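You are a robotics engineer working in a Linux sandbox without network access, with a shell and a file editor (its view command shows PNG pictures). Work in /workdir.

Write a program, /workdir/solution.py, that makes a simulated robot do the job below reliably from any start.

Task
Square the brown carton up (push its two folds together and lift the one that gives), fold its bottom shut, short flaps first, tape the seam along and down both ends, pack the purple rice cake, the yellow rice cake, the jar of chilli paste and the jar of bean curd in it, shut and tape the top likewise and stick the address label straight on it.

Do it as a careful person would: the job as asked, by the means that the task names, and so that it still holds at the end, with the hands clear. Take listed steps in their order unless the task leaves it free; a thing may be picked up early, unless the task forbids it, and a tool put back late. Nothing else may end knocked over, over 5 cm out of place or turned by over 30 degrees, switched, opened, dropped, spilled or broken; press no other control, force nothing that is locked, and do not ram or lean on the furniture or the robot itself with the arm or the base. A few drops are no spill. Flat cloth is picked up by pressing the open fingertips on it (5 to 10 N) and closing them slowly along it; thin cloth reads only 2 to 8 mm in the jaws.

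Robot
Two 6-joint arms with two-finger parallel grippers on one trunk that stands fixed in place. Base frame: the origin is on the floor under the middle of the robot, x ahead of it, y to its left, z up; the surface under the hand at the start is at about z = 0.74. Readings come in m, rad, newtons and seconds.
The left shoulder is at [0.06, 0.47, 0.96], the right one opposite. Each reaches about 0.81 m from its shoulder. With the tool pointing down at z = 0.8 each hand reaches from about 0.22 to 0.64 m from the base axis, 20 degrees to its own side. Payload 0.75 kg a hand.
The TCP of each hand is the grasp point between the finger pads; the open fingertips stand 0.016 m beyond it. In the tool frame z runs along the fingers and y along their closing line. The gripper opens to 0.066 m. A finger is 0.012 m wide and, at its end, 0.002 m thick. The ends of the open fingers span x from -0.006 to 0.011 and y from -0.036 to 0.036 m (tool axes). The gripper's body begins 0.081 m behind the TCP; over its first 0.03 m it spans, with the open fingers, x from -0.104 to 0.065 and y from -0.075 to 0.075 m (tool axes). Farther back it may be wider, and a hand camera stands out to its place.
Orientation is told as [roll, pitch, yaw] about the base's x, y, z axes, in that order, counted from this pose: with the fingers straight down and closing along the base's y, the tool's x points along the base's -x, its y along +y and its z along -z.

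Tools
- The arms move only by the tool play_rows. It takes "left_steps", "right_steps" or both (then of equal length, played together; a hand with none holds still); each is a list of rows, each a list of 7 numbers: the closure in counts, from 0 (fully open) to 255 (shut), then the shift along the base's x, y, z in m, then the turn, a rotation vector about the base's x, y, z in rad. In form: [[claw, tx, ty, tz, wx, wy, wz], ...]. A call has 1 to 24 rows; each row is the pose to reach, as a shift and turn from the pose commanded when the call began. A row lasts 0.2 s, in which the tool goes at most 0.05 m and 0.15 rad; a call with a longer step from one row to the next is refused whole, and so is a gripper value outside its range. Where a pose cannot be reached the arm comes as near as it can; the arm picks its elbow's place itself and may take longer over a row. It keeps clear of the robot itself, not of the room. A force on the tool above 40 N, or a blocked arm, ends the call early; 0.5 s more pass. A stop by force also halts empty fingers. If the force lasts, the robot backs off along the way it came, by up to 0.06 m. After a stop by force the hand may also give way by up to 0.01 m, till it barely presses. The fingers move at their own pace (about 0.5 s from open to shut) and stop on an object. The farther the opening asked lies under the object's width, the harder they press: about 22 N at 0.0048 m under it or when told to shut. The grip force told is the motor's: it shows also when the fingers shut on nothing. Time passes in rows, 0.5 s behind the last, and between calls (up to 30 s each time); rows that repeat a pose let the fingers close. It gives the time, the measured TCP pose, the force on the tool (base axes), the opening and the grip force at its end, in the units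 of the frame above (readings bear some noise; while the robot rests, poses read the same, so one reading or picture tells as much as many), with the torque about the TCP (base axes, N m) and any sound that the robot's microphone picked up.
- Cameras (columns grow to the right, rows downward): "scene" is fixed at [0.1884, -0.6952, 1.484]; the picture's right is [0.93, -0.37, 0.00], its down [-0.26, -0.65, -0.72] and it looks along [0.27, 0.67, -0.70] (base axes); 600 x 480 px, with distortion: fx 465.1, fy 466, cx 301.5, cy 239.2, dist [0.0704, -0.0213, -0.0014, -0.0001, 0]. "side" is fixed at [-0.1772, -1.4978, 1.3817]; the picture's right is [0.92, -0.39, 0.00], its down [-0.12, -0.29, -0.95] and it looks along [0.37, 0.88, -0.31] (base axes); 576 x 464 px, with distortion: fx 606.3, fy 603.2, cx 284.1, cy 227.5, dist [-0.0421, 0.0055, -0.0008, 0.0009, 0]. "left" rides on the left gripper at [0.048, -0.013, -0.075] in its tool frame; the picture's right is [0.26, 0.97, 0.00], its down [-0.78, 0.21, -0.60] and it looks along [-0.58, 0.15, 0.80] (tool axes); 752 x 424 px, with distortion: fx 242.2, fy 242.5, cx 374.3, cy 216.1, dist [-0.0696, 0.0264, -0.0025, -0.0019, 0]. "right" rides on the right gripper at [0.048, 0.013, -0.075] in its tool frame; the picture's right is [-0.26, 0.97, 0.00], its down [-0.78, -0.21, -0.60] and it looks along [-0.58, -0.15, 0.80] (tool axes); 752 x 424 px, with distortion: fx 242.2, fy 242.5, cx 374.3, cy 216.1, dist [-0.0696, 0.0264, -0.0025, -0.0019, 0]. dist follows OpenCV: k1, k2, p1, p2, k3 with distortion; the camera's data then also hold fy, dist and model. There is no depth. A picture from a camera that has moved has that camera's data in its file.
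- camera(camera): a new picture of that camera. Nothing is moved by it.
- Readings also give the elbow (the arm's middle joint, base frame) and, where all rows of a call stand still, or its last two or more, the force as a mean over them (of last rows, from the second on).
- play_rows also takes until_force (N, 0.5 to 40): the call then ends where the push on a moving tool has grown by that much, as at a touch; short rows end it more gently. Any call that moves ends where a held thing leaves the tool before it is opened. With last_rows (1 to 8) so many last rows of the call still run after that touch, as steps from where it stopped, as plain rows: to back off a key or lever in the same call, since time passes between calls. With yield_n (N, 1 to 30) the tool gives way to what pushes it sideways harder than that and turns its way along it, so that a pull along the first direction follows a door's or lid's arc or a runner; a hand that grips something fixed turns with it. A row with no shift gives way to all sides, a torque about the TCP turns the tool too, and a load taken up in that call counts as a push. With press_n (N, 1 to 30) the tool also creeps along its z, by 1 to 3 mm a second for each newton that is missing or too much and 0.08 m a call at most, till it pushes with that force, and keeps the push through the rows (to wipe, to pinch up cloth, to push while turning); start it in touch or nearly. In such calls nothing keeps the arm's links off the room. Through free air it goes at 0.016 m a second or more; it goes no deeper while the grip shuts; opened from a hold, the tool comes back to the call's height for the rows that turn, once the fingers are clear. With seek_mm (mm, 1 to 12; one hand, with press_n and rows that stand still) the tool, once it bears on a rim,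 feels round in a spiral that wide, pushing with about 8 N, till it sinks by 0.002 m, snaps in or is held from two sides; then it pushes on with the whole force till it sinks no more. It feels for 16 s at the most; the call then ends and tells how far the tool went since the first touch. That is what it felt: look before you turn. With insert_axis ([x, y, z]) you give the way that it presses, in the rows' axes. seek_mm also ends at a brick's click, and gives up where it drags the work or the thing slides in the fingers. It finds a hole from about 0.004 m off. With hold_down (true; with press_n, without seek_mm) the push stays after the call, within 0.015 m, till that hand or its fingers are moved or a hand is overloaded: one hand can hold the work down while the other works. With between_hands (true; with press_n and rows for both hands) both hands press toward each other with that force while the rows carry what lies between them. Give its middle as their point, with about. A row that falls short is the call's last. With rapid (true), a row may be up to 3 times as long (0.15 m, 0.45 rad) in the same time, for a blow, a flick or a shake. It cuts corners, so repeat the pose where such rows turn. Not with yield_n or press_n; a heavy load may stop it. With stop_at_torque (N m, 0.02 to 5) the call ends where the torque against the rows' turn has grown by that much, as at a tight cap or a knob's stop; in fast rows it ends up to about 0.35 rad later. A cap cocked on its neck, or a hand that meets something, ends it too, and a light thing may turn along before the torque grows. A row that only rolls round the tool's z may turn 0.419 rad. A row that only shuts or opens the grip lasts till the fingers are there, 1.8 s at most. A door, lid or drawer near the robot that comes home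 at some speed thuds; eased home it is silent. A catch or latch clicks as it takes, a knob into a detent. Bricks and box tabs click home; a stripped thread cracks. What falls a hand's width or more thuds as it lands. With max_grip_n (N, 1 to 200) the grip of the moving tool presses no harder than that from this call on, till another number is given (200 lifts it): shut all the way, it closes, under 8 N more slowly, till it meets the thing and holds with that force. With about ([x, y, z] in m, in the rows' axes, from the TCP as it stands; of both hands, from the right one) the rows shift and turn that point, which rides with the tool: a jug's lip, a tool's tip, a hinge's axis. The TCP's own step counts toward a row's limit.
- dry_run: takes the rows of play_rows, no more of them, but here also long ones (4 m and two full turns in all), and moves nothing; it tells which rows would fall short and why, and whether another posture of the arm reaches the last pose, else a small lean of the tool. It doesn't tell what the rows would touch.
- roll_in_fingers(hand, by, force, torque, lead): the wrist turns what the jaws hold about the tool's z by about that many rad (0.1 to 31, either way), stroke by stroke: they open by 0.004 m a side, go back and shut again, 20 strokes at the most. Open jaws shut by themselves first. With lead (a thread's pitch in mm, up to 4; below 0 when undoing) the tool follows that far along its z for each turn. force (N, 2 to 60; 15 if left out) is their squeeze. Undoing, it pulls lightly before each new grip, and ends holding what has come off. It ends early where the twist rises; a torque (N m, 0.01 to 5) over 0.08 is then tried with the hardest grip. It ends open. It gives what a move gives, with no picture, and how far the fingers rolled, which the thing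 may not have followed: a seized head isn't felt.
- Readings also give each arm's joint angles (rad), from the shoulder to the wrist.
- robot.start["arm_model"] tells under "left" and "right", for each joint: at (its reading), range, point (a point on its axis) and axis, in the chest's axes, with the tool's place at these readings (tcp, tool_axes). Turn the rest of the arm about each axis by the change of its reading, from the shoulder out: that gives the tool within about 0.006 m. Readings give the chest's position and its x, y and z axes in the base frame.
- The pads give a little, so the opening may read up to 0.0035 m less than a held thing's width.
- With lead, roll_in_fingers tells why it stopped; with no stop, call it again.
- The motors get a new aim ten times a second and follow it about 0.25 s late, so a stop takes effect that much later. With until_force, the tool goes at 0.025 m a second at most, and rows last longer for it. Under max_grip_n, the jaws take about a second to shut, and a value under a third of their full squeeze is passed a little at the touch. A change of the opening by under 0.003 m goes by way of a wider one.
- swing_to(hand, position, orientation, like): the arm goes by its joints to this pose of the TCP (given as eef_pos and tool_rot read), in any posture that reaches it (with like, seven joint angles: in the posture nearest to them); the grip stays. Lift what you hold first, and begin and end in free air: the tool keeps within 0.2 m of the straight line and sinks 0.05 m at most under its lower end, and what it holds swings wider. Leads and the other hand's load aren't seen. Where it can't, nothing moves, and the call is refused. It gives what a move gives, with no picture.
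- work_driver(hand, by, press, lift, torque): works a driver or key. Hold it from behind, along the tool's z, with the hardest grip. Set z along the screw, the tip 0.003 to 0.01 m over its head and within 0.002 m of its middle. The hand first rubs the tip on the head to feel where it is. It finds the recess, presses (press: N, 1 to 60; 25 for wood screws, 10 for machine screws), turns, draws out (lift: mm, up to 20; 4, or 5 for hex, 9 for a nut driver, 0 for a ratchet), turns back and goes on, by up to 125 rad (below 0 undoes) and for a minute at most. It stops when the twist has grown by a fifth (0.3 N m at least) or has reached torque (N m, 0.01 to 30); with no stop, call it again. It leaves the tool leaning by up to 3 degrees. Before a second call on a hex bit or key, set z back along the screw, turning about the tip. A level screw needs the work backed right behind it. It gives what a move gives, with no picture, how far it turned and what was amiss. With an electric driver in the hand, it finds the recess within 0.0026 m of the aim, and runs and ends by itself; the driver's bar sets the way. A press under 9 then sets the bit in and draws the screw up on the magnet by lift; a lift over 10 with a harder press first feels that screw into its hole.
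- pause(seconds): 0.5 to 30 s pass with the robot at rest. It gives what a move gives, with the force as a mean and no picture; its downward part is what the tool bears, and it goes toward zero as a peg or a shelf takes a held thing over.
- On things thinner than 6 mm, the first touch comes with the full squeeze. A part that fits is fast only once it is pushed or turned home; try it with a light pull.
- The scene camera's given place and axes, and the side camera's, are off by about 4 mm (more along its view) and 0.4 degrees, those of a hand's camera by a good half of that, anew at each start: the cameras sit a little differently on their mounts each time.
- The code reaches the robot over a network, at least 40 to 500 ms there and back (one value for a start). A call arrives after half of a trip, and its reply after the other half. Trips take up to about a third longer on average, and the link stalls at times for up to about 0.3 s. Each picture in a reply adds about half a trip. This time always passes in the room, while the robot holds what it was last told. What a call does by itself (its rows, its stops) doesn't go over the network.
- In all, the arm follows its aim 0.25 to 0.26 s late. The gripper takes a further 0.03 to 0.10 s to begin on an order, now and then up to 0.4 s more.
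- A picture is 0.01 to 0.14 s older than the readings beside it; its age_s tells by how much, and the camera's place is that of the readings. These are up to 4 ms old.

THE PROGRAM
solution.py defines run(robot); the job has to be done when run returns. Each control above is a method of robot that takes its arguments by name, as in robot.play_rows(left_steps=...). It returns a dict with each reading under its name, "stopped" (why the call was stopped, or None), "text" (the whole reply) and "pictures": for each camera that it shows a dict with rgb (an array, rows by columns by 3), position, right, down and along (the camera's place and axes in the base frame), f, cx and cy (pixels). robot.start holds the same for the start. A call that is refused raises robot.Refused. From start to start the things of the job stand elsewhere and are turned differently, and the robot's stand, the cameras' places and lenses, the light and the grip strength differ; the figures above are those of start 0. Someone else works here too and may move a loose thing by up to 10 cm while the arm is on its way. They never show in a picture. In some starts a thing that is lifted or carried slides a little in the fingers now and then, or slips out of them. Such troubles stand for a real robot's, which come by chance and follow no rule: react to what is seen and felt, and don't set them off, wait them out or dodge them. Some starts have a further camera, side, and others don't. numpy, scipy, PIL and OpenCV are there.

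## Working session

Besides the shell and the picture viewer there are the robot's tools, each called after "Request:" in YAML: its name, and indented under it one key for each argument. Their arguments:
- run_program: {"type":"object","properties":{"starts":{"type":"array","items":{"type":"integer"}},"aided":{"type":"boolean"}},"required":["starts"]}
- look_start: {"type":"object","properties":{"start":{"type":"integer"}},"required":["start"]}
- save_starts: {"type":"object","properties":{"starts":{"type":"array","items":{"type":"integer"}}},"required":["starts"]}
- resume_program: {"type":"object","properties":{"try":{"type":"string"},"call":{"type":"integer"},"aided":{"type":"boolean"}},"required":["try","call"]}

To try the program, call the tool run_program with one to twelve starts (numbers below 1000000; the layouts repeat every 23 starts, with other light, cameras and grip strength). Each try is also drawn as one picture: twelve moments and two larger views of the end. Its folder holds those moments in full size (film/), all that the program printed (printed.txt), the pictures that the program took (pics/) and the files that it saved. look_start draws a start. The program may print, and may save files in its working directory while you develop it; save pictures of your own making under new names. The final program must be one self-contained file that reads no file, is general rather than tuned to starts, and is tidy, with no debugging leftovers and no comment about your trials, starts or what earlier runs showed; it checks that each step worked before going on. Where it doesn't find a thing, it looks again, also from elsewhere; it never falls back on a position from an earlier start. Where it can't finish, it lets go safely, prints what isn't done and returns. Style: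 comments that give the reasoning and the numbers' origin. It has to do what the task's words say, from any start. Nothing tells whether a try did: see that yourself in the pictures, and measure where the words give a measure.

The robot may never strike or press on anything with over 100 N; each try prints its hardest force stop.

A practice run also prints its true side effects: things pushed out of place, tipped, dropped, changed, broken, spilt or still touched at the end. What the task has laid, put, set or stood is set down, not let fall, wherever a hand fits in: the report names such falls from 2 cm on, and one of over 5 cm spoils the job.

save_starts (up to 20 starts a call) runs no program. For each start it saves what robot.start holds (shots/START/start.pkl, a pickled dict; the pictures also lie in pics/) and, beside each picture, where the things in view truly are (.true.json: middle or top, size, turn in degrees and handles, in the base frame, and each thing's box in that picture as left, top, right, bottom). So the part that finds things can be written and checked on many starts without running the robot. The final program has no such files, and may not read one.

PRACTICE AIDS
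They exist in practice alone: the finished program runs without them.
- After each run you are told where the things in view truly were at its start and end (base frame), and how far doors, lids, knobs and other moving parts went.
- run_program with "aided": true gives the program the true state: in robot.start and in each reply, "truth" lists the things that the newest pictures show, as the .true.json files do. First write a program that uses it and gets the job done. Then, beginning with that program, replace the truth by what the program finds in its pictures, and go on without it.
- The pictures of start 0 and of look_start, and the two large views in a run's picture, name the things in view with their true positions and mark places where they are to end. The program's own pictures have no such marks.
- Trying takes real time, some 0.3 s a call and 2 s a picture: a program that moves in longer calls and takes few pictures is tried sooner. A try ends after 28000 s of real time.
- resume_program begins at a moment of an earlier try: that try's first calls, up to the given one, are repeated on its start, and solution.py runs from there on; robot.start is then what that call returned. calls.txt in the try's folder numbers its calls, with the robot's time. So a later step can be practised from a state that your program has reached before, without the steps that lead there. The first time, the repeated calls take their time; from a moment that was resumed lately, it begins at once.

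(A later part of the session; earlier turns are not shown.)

```bash
cd /workdir; ls; ls src dev; wc -l src/* dev/*.py solution.py
```

```text
dev
pics
runs
shots
solution.py
src
start0
summ.py
dev:
__pycache__
cam.py
dbg.py
dry.py
fitarm.py
flipik.py
handerr.py
kin.py
last.sh
layouts.py
lib.py
m.py
orthos.py
overlay.py
pr.sh
res.sh
resume.txt
steps.py
stroke.py
tail.py
truth.py

src:
__pycache__
core.py
flip.py
fold.py
square.py
tape.py
      0 src/__pycache__
    318 src/core.py
     23 src/flip.py
     25 src/fold.py
     61 src/square.py
     38 src/tape.py
     21 dev/cam.py
     61 dev/dbg.py
     15 dev/dry.py
     25 dev/fitarm.py
     16 dev/flipik.py
     31 dev/handerr.py
     53 dev/kin.py
     24 dev/layouts.py
    131 dev/lib.py
     18 dev/m.py
     11 dev/orthos.py
     19 dev/overlay.py
     37 dev/steps.py
     24 dev/stroke.py
      0 dev/tail.py
     15 dev/truth.py
     33 solution.py
    999 totalwc: src/__pycache__: Is a directory
```

```bash
cd /workdir; cat src/core.py
```

```text
import cv2
import numpy as np
from scipy.optimize import least_squares
from scipy.spatial.transform import Rotation

# ---------------------------------------------------------------- geometry

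X, Y, Z = np.eye(3)
DOWN = np.diag([-1.0, 1.0, -1.0])       # the tool's axes at roll = pitch = yaw = 0


def vec(*values):
    return np.array(values, float)


def unit(v):
    return np.asarray(v, float) / np.linalg.norm(v)


def cos_sin(degrees):
    return np.cos(np.radians(degrees)), np.sin(np.radians(degrees))


def rot(v):
    return Rotation.from_rotvec(v).as_matrix()


def turn(axis, degrees):
    return rot(unit(axis) * np.radians(degrees))


def rotvec(R):
    return Rotation.from_matrix(R).as_rotvec()


def slerp(R0, R1, t):
    return rot(rotvec(R1 @ R0.T) * t) @ R0


def heading(v):
    return np.degrees(np.arctan2(v[1], v[0]))


def wrap(degrees, period=360):
    return (degrees + period / 2) % period - period / 2


def frame(z, x):
    """Tool axes with the fingers along z and the tool's x as near to x as may be."""
    z = unit(z)
    x = unit(x - z * (x @ z))
    return np.column_stack([x, np.cross(z, x), z])


def lean(toward, degrees):
    """The direction that is tilted from straight down toward a level direction."""
    c, s = cos_sin(degrees)
    return toward * s - Z * c


class Failed(Exception):
    """A step did not work and its retries are used up."""


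# ---------------------------------------------------------------- the arms

# Link lengths and joint ranges as robot.start["arm_model"] gives them, without its idle third joint.
UPPER_ARM, FOREARM, HAND = vec(0.05955, 0, 0.3), 0.3, 0.1998
JOINT_LOW = vec(-3.054, -1.815, 0.035, -3.054, -1.833, -3.054)
JOINT_HIGH = vec(3.054, 1.222, 3.107, 3.054, 2.199, 3.054)
# Each joint is a spring (N m/rad) with a dead band from friction (rad), and sags under the weight
# (N) of the hand, the forearm and the upper arm: fitted to the joint readings under known loads.
STIFFNESS = vec(78, 265, 227, 55, 95, 20)
DEAD_BAND = vec(0.0038, 0.0105, 0.0095, 0.0035, 0.0033, 0.005)
LINK_WEIGHTS = vec(2.2, 8.0, 13.0)
FINGERTIP = vec(0, 0, 0.016)            # tool frame
FULL_OPENING = 0.066


class Way:
    """Where a hand is to be: the tool point `point` at `at`, pushing with the force `push`."""

    def __init__(self, at, R, point=(0, 0, 0), push=(0, 0, 0), gap=None):
        self.R, self.point, self.push, self.gap = R, vec(*point), vec(*push), gap
        self.p = at - R @ self.point

    @property
    def at(self):
        return self.p + self.R @ self.point

    def moved(self, by=0, push=None, gap=None):
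        return Way(self.at + by, self.R, self.point, self.push if push is None else push, gap)

    def toward(self, other, t):
        """The way point at the fraction t; the tool turns about the other's tool point."""
        start = self.p + self.R @ other.point
        return Way(start + (other.at - start) * t, slerp(self.R, other.R, t), other.point,
                   self.push + (other.push - self.push) * t, other.gap)


class Arm:
    """One arm's readings, its kinematics and what it must be told to stand at a way point."""

    def __init__(self, name, start):
        self.name = name
        self.side = 1.0 if name == "left" else -1.0
        self.shoulder = vec(0.06, 0.47 * self.side, 0.96)
        self.load = (0.0, np.zeros(3))          # weight of what is held, and its tool point
        self.bias = np.zeros(6)                 # what the spring model misses, learnt on the way
        self.read(start)
        self.gap = FULL_OPENING
        self.rebase()
        # At rest the arm already hangs below its command by the sag.
        self.command = self.fk(self.q + self.sag(self.q, self.goal))[:2]
        self.slack, self.adrift = np.zeros(6), False

    def read(self, reply):
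        self.p = vec(*reply[self.name + "_eef_pos"])
        self.R = Rotation.from_euler("xyz", reply[self.name + "_tool_rot"]).as_matrix() @ DOWN
        self.force = vec(*reply[self.name + "_wrist_force"])
        self.torque = vec(*reply[self.name + "_wrist_torque"])
        self.width = reply[self.name + "_grip_width"]
        joints = np.delete(reply[self.name + "_joint angles"], 2)
        self.q = self.nearest(self.p, self.R, joints, margin=-0.1)
        if self.q is None or np.abs(self.q - joints).max() > 0.05:
            self.q = joints

    def rebase(self):
        """After a stop the command lies near the measured pose; the next free move tells how near."""
        self.command, self.adrift = (self.p, self.R), True
        self.goal, self.q_goal = Way(self.p, self.R), self.q
        self.slack = np.clip(-self.sag(self.q, self.goal), -DEAD_BAND, DEAD_BAND)

    def point(self, local):
        return self.p + self.R @ local

    def here(self, point=(0, 0, 0), push=(0, 0, 0)):
        return Way(self.point(vec(*point)), self.R, point, push)

    def fk(self, q):
        """TCP, tool axes, the joints' places and the joints' axes."""
        s = -self.side
        R0 = rot(Z * s * q[0])
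        R1 = R0 @ rot(Y * q[1])
        R2 = R1 @ rot(Y * q[2])
        R3 = R2 @ rot(Z * s * q[3])
        R = R3 @ rot(Y * q[4]) @ rot(Z * s * q[5])
        elbow = self.shoulder + R1 @ UPPER_ARM
        wrist = elbow + R2[:, 2] * FOREARM
        places = np.array([self.shoulder, self.shoulder, elbow, wrist, wrist, wrist])
        axes = np.array([Z * s, R0[:, 1], R0[:, 1], R2[:, 2] * s, R3[:, 1], R[:, 2] * s])
        return wrist + R[:, 2] * HAND, R, places, axes

    def ik(self, p, R, margin=0.0):
        """The postures (elbow up, wrist bent either way) that reach the pose."""
        s = -self.side
        w = p - R[:, 2] * HAND - self.shoulder
        upper, offset = np.linalg.norm(UPPER_ARM), np.arctan2(UPPER_ARM[0], UPPER_ARM[2])
        c = (w @ w - upper ** 2 - FOREARM ** 2) / (2 * upper * FOREARM)
        if abs(c) > 1:
            return []
        bend, swing = np.arccos(c), np.arctan2(w[1], w[0])
        q1 = np.arctan2(np.hypot(w[0], w[1]), w[2]) - offset - np.arctan2(
            FOREARM * np.sin(bend), upper + FOREARM * c)
        M = (rot(Z * swing) @ rot(Y * (q1 + bend + offset))).T @ R
        postures = [vec(s * swing, q1, bend + offset, s * np.arctan2(k * M[1, 2], k * M[0, 2]),
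                        k * np.arccos(np.clip(M[2, 2], -1, 1)), s * np.arctan2(k * M[2, 1], -k * M[2, 0]))
                    for k in (1, -1)]
        return [q for q in postures if np.all(q > JOINT_LOW + margin) and np.all(q < JOINT_HIGH - margin)]

    def nearest(self, p, R, like, margin=0.0):
        return min(self.ik(p, R, margin), key=lambda q: np.abs(q - like).sum(), default=None)

    def posture(self, way, margin=0.0):
        """The posture with the wrist bent forward, which leaves its joints the most room."""
        for q in self.ik(way.p, way.R, margin):
            if q[4] > 0:
                return q
        raise Failed("the %s hand cannot reach %s" % (self.name, np.round(way.p, 3)))

    def sag(self, q, way):
        """How far the joints give under the arm's weight, the load and the push."""
        p, R, places, axes = self.fk(q)

        def torques(force, at):
            return np.einsum("ij,ij->i", np.cross(axes, at - places), force[None])

        hand, fore, upper = LINK_WEIGHTS
        moment = torques(Z * hand, p) + torques(way.push, p + R @ way.point)
        moment += torques(Z * self.load[0], p + R @ self.load[1])
        moment[:3] += torques(Z * (fore - hand), places[3])[:3]
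        moment[:2] += torques(Z * (upper - fore), places[2])[:2]
        return moment / STIFFNESS

    def plan(self, ways):
        """For each way point its posture, the friction's state and the pose to command."""
        q, slack, plan = self.q_goal, self.slack, []
        for way in ways:
            new = self.nearest(way.p, way.R, q)
            # Near a straight wrist joints 4 and 6 may swing against each other; elsewhere a jump
            # means that a joint has run out of its range.
            if new is None or np.abs(new - q).max() > (0.7 if abs(q[4]) > 0.3 else 2.0):
                raise Failed("the %s hand cannot reach %s" % (self.name, np.round(way.p, 3)))
            slack = np.clip(slack + 4 * (new - q), -DEAD_BAND, DEAD_BAND)
            q = new
            plan.append((way, q, slack, self.fk(q + slack + self.bias + self.sag(q, way))[:2]))
        return plan


class Robot:
    """Moves both arms through way points, with the joints' give and friction allowed for."""

    def __init__(self, robot):
        self.robot = robot
        self.left, self.right = Arm("left", robot.start), Arm("right", robot.start)
        self.arms = (self.left, self.right)

    def read(self, reply):
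        for arm in self.arms:
            arm.read(reply)

    def move(self, paths, step=0.03, swing=0.1, hold=0, **options):
        """Play {arm: way point or list of them}, at most `step` m and `swing` rad a row.

        Returns False where the robot stopped the move."""
        paths = {arm: [path] if isinstance(path, Way) else path for arm, path in paths.items()}
        ways = {arm: [arm.goal] for arm in paths}
        for targets in zip(*paths.values()):
            pairs = [(ways[arm][-1], target) for arm, target in zip(paths, targets)]
            count = int(np.ceil(max(max(np.linalg.norm(b.p - a.p) / step, np.linalg.norm(rotvec(b.R @ a.R.T)) / swing,
                                        np.linalg.norm(b.push - a.push) / 5, 1) for a, b in pairs)))
            for arm, (a, b) in zip(paths, pairs):
                ways[arm] += [a.toward(b, k / count) for k in range(1, count + 1)]
        plans = {arm: arm.plan(ways[arm][1:] + ways[arm][-1:] * hold) for arm in paths}
        rows = self.split_long_rows(plans)
        calls = -(-len(rows) // 24)
        for part in np.array_split(np.arange(len(rows)), calls):
            steps = {arm.name + "_steps": [] for arm in paths}
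            for k in part:
                for arm, (way, _, _, (p, R)) in zip(paths, rows[k]):
                    arm.gap = arm.gap if way.gap is None else way.gap
                    steps[arm.name + "_steps"].append([float(value) for value in (
                        255 * (1 - arm.gap / FULL_OPENING), *(p - arm.command[0]), *rotvec(R @ arm.command[1].T))])
            reply = self.robot.play_rows(**steps, **options)
            self.read(reply)
            for arm, row in zip(paths, rows[part[-1]]):
                arm.goal, arm.q_goal, arm.slack, arm.command = row
            if reply["stopped"] or "as far as the arm can" in reply["text"]:
                for arm in self.arms if reply["stopped"] else paths:
                    arm.rebase()
                self.report(reply)
                return False
        return True

    def report(self, reply):
        pass

    @staticmethod
    def split_long_rows(plans):
        """Rows for all arms, with further ones put in where the commands lie too far apart."""
        rows, before = [], [arm.command for arm in plans]
        for row in zip(*plans.values()):
            count = int(np.ceil(max(max(np.linalg.norm(p - p0) / 0.048, np.linalg.norm(rotvec(R @ R0.T)) / 0.145, 1)
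                                    for (p0, R0), (_, _, _, (p, R)) in zip(before, row))))
            for t in np.arange(1, count + 1) / count:
                rows.append([(*state, (p0 + (p - p0) * t, slerp(R0, R, t)))
                             for (p0, R0), (*state, (p, R)) in zip(before, row)])
            before = [entry[3] for entry in row]
        return rows

    def go(self, paths, within=None, **options):
        """A move through free air; with `within` (m) it is corrected until it is that near."""
        if not self.move(paths, **options):
            raise Failed("a hand met something on its way")
        for arm in paths:
            if arm.adrift:
                p, R = arm.command
                arm.command, arm.adrift = (p + arm.p - arm.goal.p, arm.R @ arm.goal.R.T @ R), False
                self.move({arm: arm.goal})
        for _ in range(3 if within else 0):
            off = [arm for arm in paths if np.linalg.norm(arm.point(arm.goal.point) - arm.goal.at) > within]
            if not off:
                break
            for arm in off:
                error = arm.q_goal - arm.q
                if abs(arm.q[4]) < 0.3:
                    error[[3, 5]] = 0
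                # A joint that stopped short needs a longer lead; one that overshot leads the other way.
                short = error * arm.slack > 0
                arm.bias = np.clip(arm.bias + error * np.where(short, 1.0, 0.5), -0.02, 0.02)
                arm.q_goal = arm.q_goal - error
            self.move({arm: arm.goal for arm in off})

    def grip(self, arm, gap, **options):
        self.move({arm: arm.goal.moved(gap=gap)}, hold=2, **options)

    def go_by_joints(self, ways):
        """A wide move through free air, {arm: way point}, with all joints turning evenly."""
        ends = {arm: arm.posture(way) for arm, way in ways.items()}
        count = int(max(np.abs(end - arm.q_goal).max() for arm, end in ends.items()) / 0.3) + 2
        self.go({arm: [Way(*arm.fk(arm.q_goal + (ends[arm] - arm.q_goal) * k / count)[:2], gap=way.gap)
                       for k in range(1, count)] + [way] for arm, way in ways.items()}, step=0.045, swing=0.14)

    def touch(self, directions, reach, stride=0.003, lag=0.004):
        """Feel forward, {arm: direction}, until each hand stays `lag` behind its way point.

        The hands end resting where they touched. Returns the arms that felt nothing."""
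        free = dict(directions)
        for _ in range(int(reach / stride)):
            self.move({arm: arm.goal.moved(d * stride) for arm, d in free.items()})
            for arm, d in list(free.items()):
                behind = (arm.goal.at - arm.point(arm.goal.point)) @ d
                if behind > lag:
                    self.move({arm: arm.goal.moved(-d * behind, push=arm.goal.push + d)})
                    del free[arm]
            if not free:
                break
        return list(free)
```

```bash
cd /workdir; cat solution.py; cat dev/dbg.py; cat dev/res.sh; cat dev/dry.py
```

```text
import sys; sys.path.insert(0,'/workdir/dev')
from dbg import *
from tape import *
def run(robot):
    b=Dev(robot); L,Rr=b.arms
    top,u,grip=[b.extra[k] for k in ('top','u','grip')]; v=np.cross(Z,u); d=-u
    def W(x,z,psi,Fd=0,Fz=0): return gun_way(grip,top+d*x+Z*z,d,psi,d*Fd-Z*Fz)
    b.look('side'); grip=true_gun(b,grip,top,d)
    b.move({Rr:[W(0.128,0.008,55,-2,2),W(0.134,-0.005,55,-7,2),W(0.134,-0.05,55,-8,1)]},step=0.006); b.look('side'); true_gun(b,grip,top,d); b.state()
    b.move({Rr:[W(0.134,-0.05,35,-7,0),W(0.17,-0.05,35),W(0.18,0.05,35)]},step=0.01)
    b.go({Rr:W(0.1,0.1,25).moved(-v*0.25),L:L.goal.moved(Z*0.08,push=Z*0)})
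    b.go_by_joints({L:Way(top+d*0.2+v*0.0+Z*0.03,frame(lean(u,15),-u))}); b.look('left')
    # gun back
    p,R=gun_grip(); G=turn(Z,10); at=vec(0.424,-0.427,0.769)+G@p
    above=Way(at+Z*0.09,G@R); q=Rr.posture(Way(at+Z*0.045,G@R))
    b.go_by_joints({Rr:Way(*Rr.fk(np.radians([-5,-12,115,80,50,-70]))[:2])})
    b.go_by_joints({Rr:Way(*Rr.fk(q+np.radians([0,-25,-20,0,15,0]))[:2])})
    b.go_by_joints({Rr:above}); b.look('side'); b.angles('above')
    b.move({Rr:Way(at,G@R)},step=0.01); Rr.load=(0,Z*0); b.look('side'); b.angles('down'); b.state()
    b.grip(Rr,0.06); b.go({Rr:Way(at+Z*0.045,G@R)}); b.go_by_joints({Rr:Way(*Rr.fk(q+np.radians([0,-25,-20,0,15,0]))[:2])})
    b.look('side'); b.angles('gun back')
    c=b.truth['brown carton']; u=turn(Z,c['yaw'])@X; v=np.cross(Z,u); C=(vec(*c['centre'])+v*WIDTH/2)*vec(1,1,0)
    b.mark('gunback',C=C,u=u)
    def clamp(a,x,z,out=0,F=0):
        i=-v*a.side; toward=i if a is L else turn(Z,30)@i
        return Way(C+u*x+Z*z-i*(0.087+out),frame(lean(toward,45 if a is L else 50),Z),vec(0.008,0,0.016),i*F,gap=0)
    b.go_by_joints({a:clamp(a,-0.10,0.99,0.05) for a in b.arms})
    b.go({a:clamp(a,-0.10,0.845,0.012) for a in b.arms},within=0.002)
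    b.move({a:clamp(a,-0.10,0.845,0,7) for a in b.arms},step=0.005); b.look('side'); b.angles('clamped'); b.state()
    for x,z in ((-0.08,0.90),(-0.04,0.96),(0.03,1.0),(0.03,0.96)):
        b.move({a:clamp(a,x,z,0,7) for a in b.arms},step=0.012); b.look('side'); b.angles(z); b.state()
    b.go({a:[clamp(a,0.03,0.962,0.03),clamp(a,0.0,1.03,0.05)] for a in b.arms}); b.look('side'); b.angles('lying')
    b.mark('lying',C=C,u=u)
"""development helpers: Robot with truth and printing"""
import sys; sys.path.insert(0,'/workdir/src')
from core import *
import pickle, os
np.set_printoptions(precision=3, suppress=True, linewidth=200)
DRY=bool(os.environ.get('DRY'))
class Dev(Robot):
    def __init__(self, robot):
        self.truth={}; self.t=0
        resumed='left_eef_pos' not in robot.start or robot.start['time']>0
        if 'left_eef_pos' not in robot.start:
            robot.start=dict(robot.pause(seconds=0.5))
        Robot.__init__(self, robot); self.take(robot.start); self.t=robot.start['time']
        if resumed: self.restore()
        else: self.states={}
    def take(self,r):
        for t in r.get('truth') or []: self.truth[t['name'].replace('brown carton ','')]=t
    def read(self,r):
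        if DRY: self.t+=r['dt']; return
        Robot.read(self,r); self.t=r['time']; self.text=r['text']
    def report(self,r): print('   !',r['time'],(r['stopped'] or 'short')[:70])
    def move(self,paths,**k):
        ok=Robot.move(self,paths,**k)
        if DRY:
            for a in paths: a.p,a.R,a.q=a.goal.p,a.goal.R,a.q_goal; a.width=a.gap
        return ok
    def look(self,*cams):
        if DRY: return
        self.truth={}
        for cam in cams:
            r=self.robot.camera(camera=cam); self.take(r)
        return r['pictures'][cam]
    def state(self,tag=''):
        print(tag,'t=%.0f'%self.t,' | '.join('%s e%s F%s w%.0f'%(a.name[0],np.round((a.point(a.goal.point)-a.goal.at)*1e3).astype(int),np.round(a.force).astype(int),a.width*1e3) for a in self.arms))
    def angles(self,tag=''):
        t=self.truth
        print(tag,' '.join('%s=%.0f'%(''.join(w[0] for w in k.split()),v['now']) for k,v in sorted(t.items()) if 'now' in v),[(t[k]['centre'],t[k]['yaw'],t[k]['tilt']) for k in ('brown carton','red tape gun') if k in t])
    def mark(self,name,**extra):
        """save the program's state so that a resumed run can go on from the last call"""
        print('MARK',name,'t=%.1f'%self.t)
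        extra['truth']=dict(self.truth)
        if DRY: return
        self.states[name]=(self.t,[dict(a.__dict__) for a in self.arms],extra); pickle.dump(self.states,open('states.pkl','wb'))
    def restore(self):
        run,name=open('/workdir/dev/resume.txt').read().split()[:2]
        self.states=pickle.load(open('/workdir/%s/states.pkl'%run,'rb')); t,arms,self.extra=self.states[name]
        for a,d in zip(self.arms,arms): a.__dict__.update(d)
        self.truth=dict(self.extra.get('truth',self.truth))
def true_gun(b,grip0,top=None,d=None):
    """the gun's true pose and the grip that it implies, from the truth"""
    if DRY: return grip0
    g=b.truth['red tape gun']; c=vec(*g['centre']); h=vec(*g['handles'][0])-c; a=b.right
    def pose(x): return rot(x[:3])@a.R@grip0[1].T@rot(Y*x[3])
    def f(x):
        G=pose(x)
        return np.r_[(G@vec(-0.093,-0.0175,0)-h)/0.0006,(np.degrees(np.arccos(G[2,2]))-g['tilt'])/0.4,wrap(heading(G[:,0])-g['yaw'])*np.hypot(*G[:2,0])/0.4,x[:3]/0.04,x[3]/0.5]
    r=least_squares(f,np.zeros(4)); G=pose(r.x); p,R=G.T@(a.p-c),G.T@a.R
    rl=c+G@vec(0.1415,-0.0505,0)
    if top is not None: rl=np.array([d,np.cross(Z,d),Z])@(rl-top)
    print('gun: phi %.0f'%np.degrees(np.arctan2(R[0,2],-R[2,2])),'roller',rl,'psi %.0f'%(np.degrees(np.arctan2(-G[:,0]@d,-G[2,0])) if top is not None else 0),'tilt',g['tilt'],end=' ')
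    return p,R
#!/bin/bash
# res.sh RUNNUMBER MARK -> writes resume.txt, prints the call to resume from
d=$(cd /workdir; ls -d runs/$1_* | head -1); echo "$d $2" > /workdir/dev/resume.txt
python3 - <<P
import sys,pickle; sys.path.insert(0,'/workdir/src')
t=pickle.load(open('/workdir/$d/states.pkl','rb'))['$2'][0]
c=[l.split() for l in open('/workdir/$d/calls.txt') if l[0].isdigit()]
c=[l for l in c if l[3]!='camera']
print('$d', min(c,key=lambda l:abs(float(l[1])-t))[:4], t)
P
#!/usr/bin/env python3
"""dry run of solution.py from the mark in resume.txt: kinematics only"""
import os,sys,pickle,traceback; os.environ['DRY']='1'; sys.path[:0]=['/workdir','/workdir/dev']
class Fake:
    def __init__(s):
        s.start=pickle.load(open('/workdir/shots/16/start.pkl','rb')); s.start['time']=1
    def play_rows(s,**k): return dict(stopped=None,text='',dt=0.7+0.2*len(k.get('left_steps') or k.get('right_steps')))
    def pause(s,seconds): return dict(stopped=None,text='',dt=seconds)
import solution, io, contextlib
out=io.StringIO()
try:
    with contextlib.redirect_stdout(out): solution.run(Fake())
    print('dry ok',out.getvalue()[-int(sys.argv[1]) if sys.argv[1:] else -150:])
except Exception as e:
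    print(out.getvalue()[-300:]); print(*[('%s:%d'%(os.path.basename(f.filename),f.lineno)) for f in traceback.extract_tb(e.__traceback__)],repr(e))
```

```bash
cd /workdir; cat src/square.py src/flip.py src/fold.py src/tape.py; cat dev/cam.py dev/m.py dev/last.sh dev/truth.py; dev/res.sh 047 edge; dev/dry.py; ls runs
```

```text
from core import *
TABLE = 0.74
LENGTH, WIDTH, HEIGHT, FLAP, BOARD = 0.24, 0.17, 0.111, 0.086, 0.0035
CORNER = vec(-0.006, 0, 0.016)

def crack(b, L, u, rise=0.0055):
    left, right = b.arms
    Rf = L + u * (LENGTH + WIDTH)
    RL, RR = frame(lean(u, 12), -u), frame(lean(-u, 15), u)
    b.go({left: [Way(L - u * 0.012 + Z * h, RL, CORNER, gap=0.03) for h in (0.1, 0.01)],
          right: [Way(Rf + u * 0.012 + Z * h, RR, CORNER, gap=0.03) for h in (0.1, 0.01)]})
    b.touch({left: -Z, right: -Z}, 0.03); b.state('table')
    z0 = right.point(CORNER)[2]
    b.go({right: Way(right.goal.at * vec(1, 1, 0) + Z * (z0 + rise), RR, CORNER)}, within=0.001); b.state('raised')
    b.move({left: left.goal.moved(push=-Z * 3)})
    for _ in range(15):
        b.move({left: left.goal.moved(u * 0.003), right: right.goal.moved(-u * 0.003)})
        lag = (left.goal.at - left.point(CORNER) + right.point(CORNER) - right.goal.at) @ u
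        if right.force @ u > 4 and lag > 0.01: break
    b.state('closed')
    A, B = left.point(CORNER), right.point(CORNER)
    span = np.linalg.norm(A - B); print('span', span, B[2] - z0)
    for F, h in ((7, 0), (9, 0.02), (14, 0.035), (19, 0.045)):
        b.move({left: Way(A, RL, CORNER, u * F - Z * 4), right: Way(B + Z * h - u * h * h / 0.5, RR, CORNER, -u * F)}, step=0.01)
        b.state(F); print(np.linalg.norm(left.point(CORNER) - right.point(CORNER)) - span)
    return A, B

HEEL = vec(0.006, 0, 0.016)

def raise_up(b, A, B, u):
    left, right = b.arms
    RR = right.goal.R
    heel = left.point(HEEL) + Z * 0.001
    pivot = B - u * WIDTH - Z * 0.006

    def stop(theta, slide):
        tilt = np.interp(theta, [40, 80], [12, 50])
        back = 0.012 * (cos_sin(12)[0] - cos_sin(tilt)[0])
        return Way(heel + u * (slide + back), frame(lean(u, tilt), -u), HEEL, u * 4)

    def fold(theta, slide, hold, drive=1.5):
        c, s = cos_sin(theta); radial, along = u * c + Z * s, Z * c - u * s
        return Way(pivot + u * slide + radial * WIDTH, RR, CORNER, along * drive - radial * hold)

    for theta, slide in ((28, 0), (40, 0.0), (48, 0.04), (56, 0.08), (66, 0.10), (76, 0.10), (88, 0.10)):
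        b.move({left: stop(theta, slide), right: fold(theta, slide, 4)}, step=0.01); b.state(theta)
    b.look('side'); b.angles()
    slide = (left.point(HEEL) - left.goal.at) @ u + 0.10
    b.move({right: fold(92, slide, 7)})
    b.go({left: [left.goal.moved(-u * 0.02 + Z * 0.01, push=Z * 0), left.goal.moved(-u * 0.07 + Z * 0.08, push=Z * 0),
                 Way(left.goal.at - u * 0.19 + Z * 0.17, frame(lean(u, 40), -u), HEEL)]})
    b.move({right: [fold(theta, slide, hold) for theta, hold in ((100, 7), (110, 5), (120, 4), (128, 3), (132, 2.5))]}, step=0.01)
    b.state(132)
    b.touch({right: -Z}, 0.03); b.state('limit')
    b.look('side'); b.angles('over')
    pivot = right.point(CORNER) - u * slide - (u * cos_sin(135)[0] + Z * cos_sin(135)[1]) * WIDTH
    print('pivot', pivot + u * slide)
    b.move({right: [fold(theta, slide, 2, 0.5) for theta in (125, 115, 105, 95, 89)]}, step=0.01); b.state(89)
    b.go({right: right.goal.moved(Z * 0.03 + u * 0.01, push=Z * 0)})
    b.look('side'); b.angles('released')
    return (pivot + u * (slide - LENGTH / 2)) * vec(1, 1, 0) + Z * TABLE
from square import *

def path(*steps):
    """[{arm: way point}, ...] as {arm: [way points]}."""
    return {arm: [step[arm] for step in steps] for arm in steps[0]}

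def stand_up(b, centre, u, end, end_u):
    v = np.cross(Z, u)
    grip = centre * vec(1, 1, 0) + Z * (TABLE + 0.095) - v * 0.122

    def ways(at, u, pitch, gap=None, back=0):
        v = np.cross(Z, u)
        R = frame(lean(v, pitch), -v)
        return {arm: Way(at - u * arm.side * LENGTH / 2 - R[:, 2] * back, R, gap=gap) for arm in b.arms}

    b.go_by_joints(ways(grip + Z * 0.12 - v * 0.02, u, 48, 0.04, 0.04))
    b.go(path(ways(grip, u, 48, 0.04, 0.045), ways(grip, u, 48, 0.04)), within=0.002)
    b.move(ways(grip, u, 48, 0.0), hold=5, max_grip_n=3)
    b.move(path(*[ways((grip + (end - grip) * t) * vec(1, 1, 0) + Z * (TABLE + h), unit(u + (end_u - u) * t), pitch)
                  for t, h, pitch in ((0.1, 0.15, 48), (0.3, 0.22, 48), (0.7, 0.28, 40), (1, 0.29, 25), (1, 0.285, 11))]), step=0.02)
    b.move(ways(end + Z * 0.264, end_u, 11), step=0.01)
    b.move(ways(end + Z * 0.264, end_u, 11, 0.03), hold=2, max_grip_n=200)
    b.go(ways(end + Z * 0.264, end_u, 20, 0.03, 0.05))
from flip import *

def turn_carton(b, top, u, end, end_u):
    right = b.right
    def way(t, up=0.0, gap=None):
        a = turn(Z, wrap(heading(end_u) - heading(u)) * t) @ u
        return Way(top + (end - top) * t + a * 0.03 - np.cross(Z, a) * WIDTH / 2 + Z * (FLAP - 0.022 + up), frame(lean(-a, 0), a), gap=gap)
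    b.go_by_joints({right: way(0, 0.06, 0.04)})
    b.go({right: way(0)}, within=0.002)
    b.grip(right, 0.0)
    b.move({right: [way(t) for t in np.linspace(0, 1, 9)]}, step=0.02)
    b.grip(right, 0.04)
    b.go({right: way(1, 0.06)})

def fold_long(b, top, u, rep):
    v = np.cross(Z, u)
    def way(arm, x, h, H=0, V=0, tilt=44):
        i = -v * arm.side
        return Way(top + i * (x - WIDTH / 2 - 0.002) + Z * (h + 0.002), frame(lean(i, tilt), Z), vec(0.008, 0, 0.016), i * H - Z * V, gap=0.06)
    b.go_by_joints({arm: way(arm, -0.025, 0.1, 0, 0, 50) for arm in b.arms})
    b.go({arm: way(arm, -0.02, 0.065) for arm in b.arms}, within=0.002); rep('ready')
    for step in ((0, 0.065, 1, 0), (0.018, 0.063, 4, 1), (0.033, 0.057, 4, 1.5), (0.047, 0.047, 3, 2.5), (0.058, 0.033, 2, 3.5), (0.064, 0.017, 1, 4), (0.066, 0.0, 0, 6)):
        if not b.move({arm: way(arm, *step) for arm in b.arms}, step=0.01): return
        rep(step); b.state('   ')
        if np.linalg.norm(b.left.force) > 20: return
from fold import *

# The gun's frame: x from the handle to the roller, y toward the blade, z up as it lies; origin in the middle of its outline.
ROLLER, ROLLER_RADIUS = vec(0.1415, -0.0505, 0), 0.012

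def gun_grip(tilt=34, along=-0.047):
    """The TCP and the tool's axes in the gun's frame."""
    return vec(along, -0.0175, 0), frame(lean(X, tilt), X)

def gun_way(grip, at, d, psi, push=(0, 0, 0)):
    c, s = cos_sin(psi)
    x, y = -(d * s + Z * c), Z * s - d * c
    G = np.column_stack([x, y, np.cross(x, y)])
    p, R = grip
    return Way(at, G @ R, R.T @ (ROLLER - p), push)

def take_gun(b, centre, yaw):
    right = b.right
    p, R = gun_grip()
    G = turn(Z, yaw)
    at = centre + G @ p
    for extra in (0, 2, -2, 4, -4, 6, -6, 8, -8, 10, -10):
        axes = turn(Z, extra) @ G @ R
        if all(any(q[4] > 0 for q in right.ik(at + Z * h, axes, 0.06)) for h in (0, 0.045)):
            break
    above = Way(at + Z * 0.045, axes, gap=0.06)
    q = right.posture(above)
    high = q + np.radians([0, -25, -20, 0, 15, 0])
    b.go_by_joints({right: Way(*right.fk(high)[:2], gap=0.06)})
    b.go_by_joints({right: above})
    b.go({right: Way(at, axes)}, within=0.002)
    b.grip(right, 0.0, max_grip_n=200)
    right.load = (4.5, R.T @ (vec(0.035, -0.01, 0) - p))
    b.go({right: Way(at + Z * 0.045, axes)}, step=0.015)
    b.look('side'); b.angles('lifted'); b.state(); print(np.degrees(right.q).round())
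    for q in (high, np.radians([-5, -12, 115, 80, 50, -70])):
        b.go_by_joints({right: Way(*right.fk(q)[:2])})
    return p, R
import json, numpy as np, cv2
from PIL import Image
def load(path):
    path=path[:-4] if path.endswith('.png') else path
    d=json.load(open(path+'.json')); d['rgb']=np.array(Image.open(path+'.png').convert('RGB'))
    for k in ('position','right','down','along','dist'): d[k]=np.array(d[k],float)
    return d
def KR(c):
    return np.array([[c['f'],0,c['cx']],[0,c['fy'],c['cy']],[0,0,1]]), np.array([c['right'],c['down'],c['along']])
def proj(c,P):
    K,R=KR(c); P=(np.atleast_2d(P)-c['position'])@R.T
    return cv2.projectPoints(P.astype(float),np.zeros(3),np.zeros(3),K,c['dist'])[0][:,0]
def rays(c,uv):
    K,R=KR(c); n=cv2.undistortPoints(np.array(uv,float).reshape(-1,1,2),K,c['dist'])[:,0]
    return np.c_[n,np.ones(len(n))]@R
def onz(c,uv,z):
    d=rays(c,uv); return c['position']+d*((z-c['position'][2])/d[:,2])[:,None]
def ortho(c,x0,x1,y0,y1,z,res=0.001):
    xs=np.arange(x1,x0,-res); ys=np.arange(y1,y0,-res); Y,X=np.meshgrid(ys,xs)
    uv=proj(c,np.c_[X.ravel(),Y.ravel(),np.full(X.size,z)]).astype(np.float32).reshape(*X.shape,2)
    return cv2.remap(c['rgb'],uv[...,0],uv[...,1],cv2.INTER_CUBIC)
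#!/usr/bin/env python3
"""montage: m.py [-c cols] [-s scale] [-r] [-k x0,y0,x1,y1] files... -> pics/t.png"""
import sys, os, argparse
from PIL import Image, ImageDraw
ap=argparse.ArgumentParser(); ap.add_argument('-c',type=int,default=2); ap.add_argument('-s',type=float,default=1); ap.add_argument('-r',action='store_true'); ap.add_argument('-k'); ap.add_argument('-g',type=float,default=1); ap.add_argument('-o',default='/workdir/pics/t.png'); ap.add_argument('f',nargs='+')
a=ap.parse_args()
ims=[]
for f in a.f:
    im=Image.open(f).convert('RGB')
    if a.k: im=im.crop(tuple(int(x) for x in a.k.split(',')))
    if a.r and ('left' in f or 'right' in f): im=im.rotate(180)
    if a.g!=1: im=im.point(lambda v:int(255*(v/255)**a.g))
    im=im.resize((int(im.width*a.s),int(im.height*a.s)),Image.LANCZOS)
    ImageDraw.Draw(im).text((3,3),os.path.basename(f)[:-4],fill=(255,255,0)); ims.append(im)
w=max(i.width for i in ims); h=max(i.height for i in ims); c=min(a.c,len(ims)); r=-(-len(ims)//c)
W=Image.new('RGB',(w*c,h*r))
for k,im in enumerate(ims): W.paste(im,((k%c)*w,(k//c)*h))
W.save(a.o); print(W.size)
#!/bin/bash
# usage: last.sh N [montage args]  -> montage of the last N pictures of the newest run
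d=$(ls -d /workdir/runs/* | sort -t/ -k4 -n | tail -1); n=$1; shift
/workdir/dev/m.py -g 0.75 "$@" $(ls $d/pics/*.png | sort -V | grep -v '/000_' | tail -$n)
import json,glob,numpy as np
def things(s):
    T={}
    for f in glob.glob('/workdir/shots/%d/pics/*.true.json'%s):
        d=json.load(open(f))
        for t in (d if isinstance(d,list) else d.get('things',d)): T[t['name'].replace('brown carton ','')]=t
    return T
def flat(T):
    """left fold (xy) and u of the flat carton"""
    for k,off in (('brown carton',0.12),('back wall',0.29),('left wall',0.085),('right wall',0.325)):
        if k in T:
            t=T[k]
            if 'yaw' in t: a=np.radians(t['yaw']); u=np.array([np.cos(a),np.sin(a)])
            else: u=np.array([-t['axis'][1],t['axis'][0]]); u=u/np.linalg.norm(u)
            return np.array(t['centre'][:2])-u*off,u
runs/047_start16 ['153', '250.2', 's', 'play_rows'] 250.2
30.0, 90), ([0.602, -0.211, 0.999], 150.0, 90)]
 t=45 l e[0 0 0] F[-1  0 18] w0 | r e[0 0 0] F[ 2 -4 -4] w0
0.96 bbf=90 bw=92 fbf=90 lbf=90 ltf=0 lw=88 rbf=92 rw=88 [([0.347, -0.164, 0.881], -30.0, 90), ([0.602, -0.211, 0.999], 150.0, 90)]
 t=47 l e[0 0 0] F[-1  0 18] w0 | r e[0 0 0] F[ 2 -4 -4] w0

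dry.py:12 solution.py:31 dbg.py:23 core.py:234 core.py:203 Failed('the left hand cannot reach [ 0.45  -0.005  0.994]')
003_start0
004_start2
005_start0
006_start16
007_start16
008_start16
009_start16
010_start16
011_start16
012_start16
013_start16
014_start16
015_start16
016_start16
017_start16
018_start16
019_start16
020_start16
020_start2
021_start16
022_start16
023_start16
024_start16
025_start16
026_start16
027_start16
028_start16
029_start16
030_start16
031_start16
032_start16
033_start16
034_start16
035_start16
036_start16
037_start16
038_start16
039_start16
040_start16
041_start16
042_start16
043_start16
044_start16
045_start16
046_start16
047_start16
048_start16
049_start16
050_start16
```

```bash
cd /workdir; sed -i 's/b.go({a:\[clamp(a,0.03,0.962,0.03),clamp(a,0.0,1.03,0.05)\] for a in b.arms})/b.go({a:[clamp(a,0.025,0.962,0.02),clamp(a,-0.03,1.0,0.03)] for a in b.arms})/' solution.py; dev/dry.py
```

```text
30.0, 90), ([0.602, -0.211, 0.999], 150.0, 90)]
 t=45 l e[0 0 0] F[-1  0 18] w0 | r e[0 0 0] F[ 2 -4 -4] w0
0.96 bbf=90 bw=92 fbf=90 lbf=90 ltf=0 lw=88 rbf=92 rw=88 [([0.347, -0.164, 0.881], -30.0, 90), ([0.602, -0.211, 0.999], 150.0, 90)]
 t=47 l e[0 0 0] F[-1  0 18] w0 | r e[0 0 0] F[ 2 -4 -4] w0

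dry.py:12 solution.py:31 dbg.py:23 core.py:234 core.py:203 Failed('the left hand cannot reach [ 0.45  -0.005  0.994]')
```

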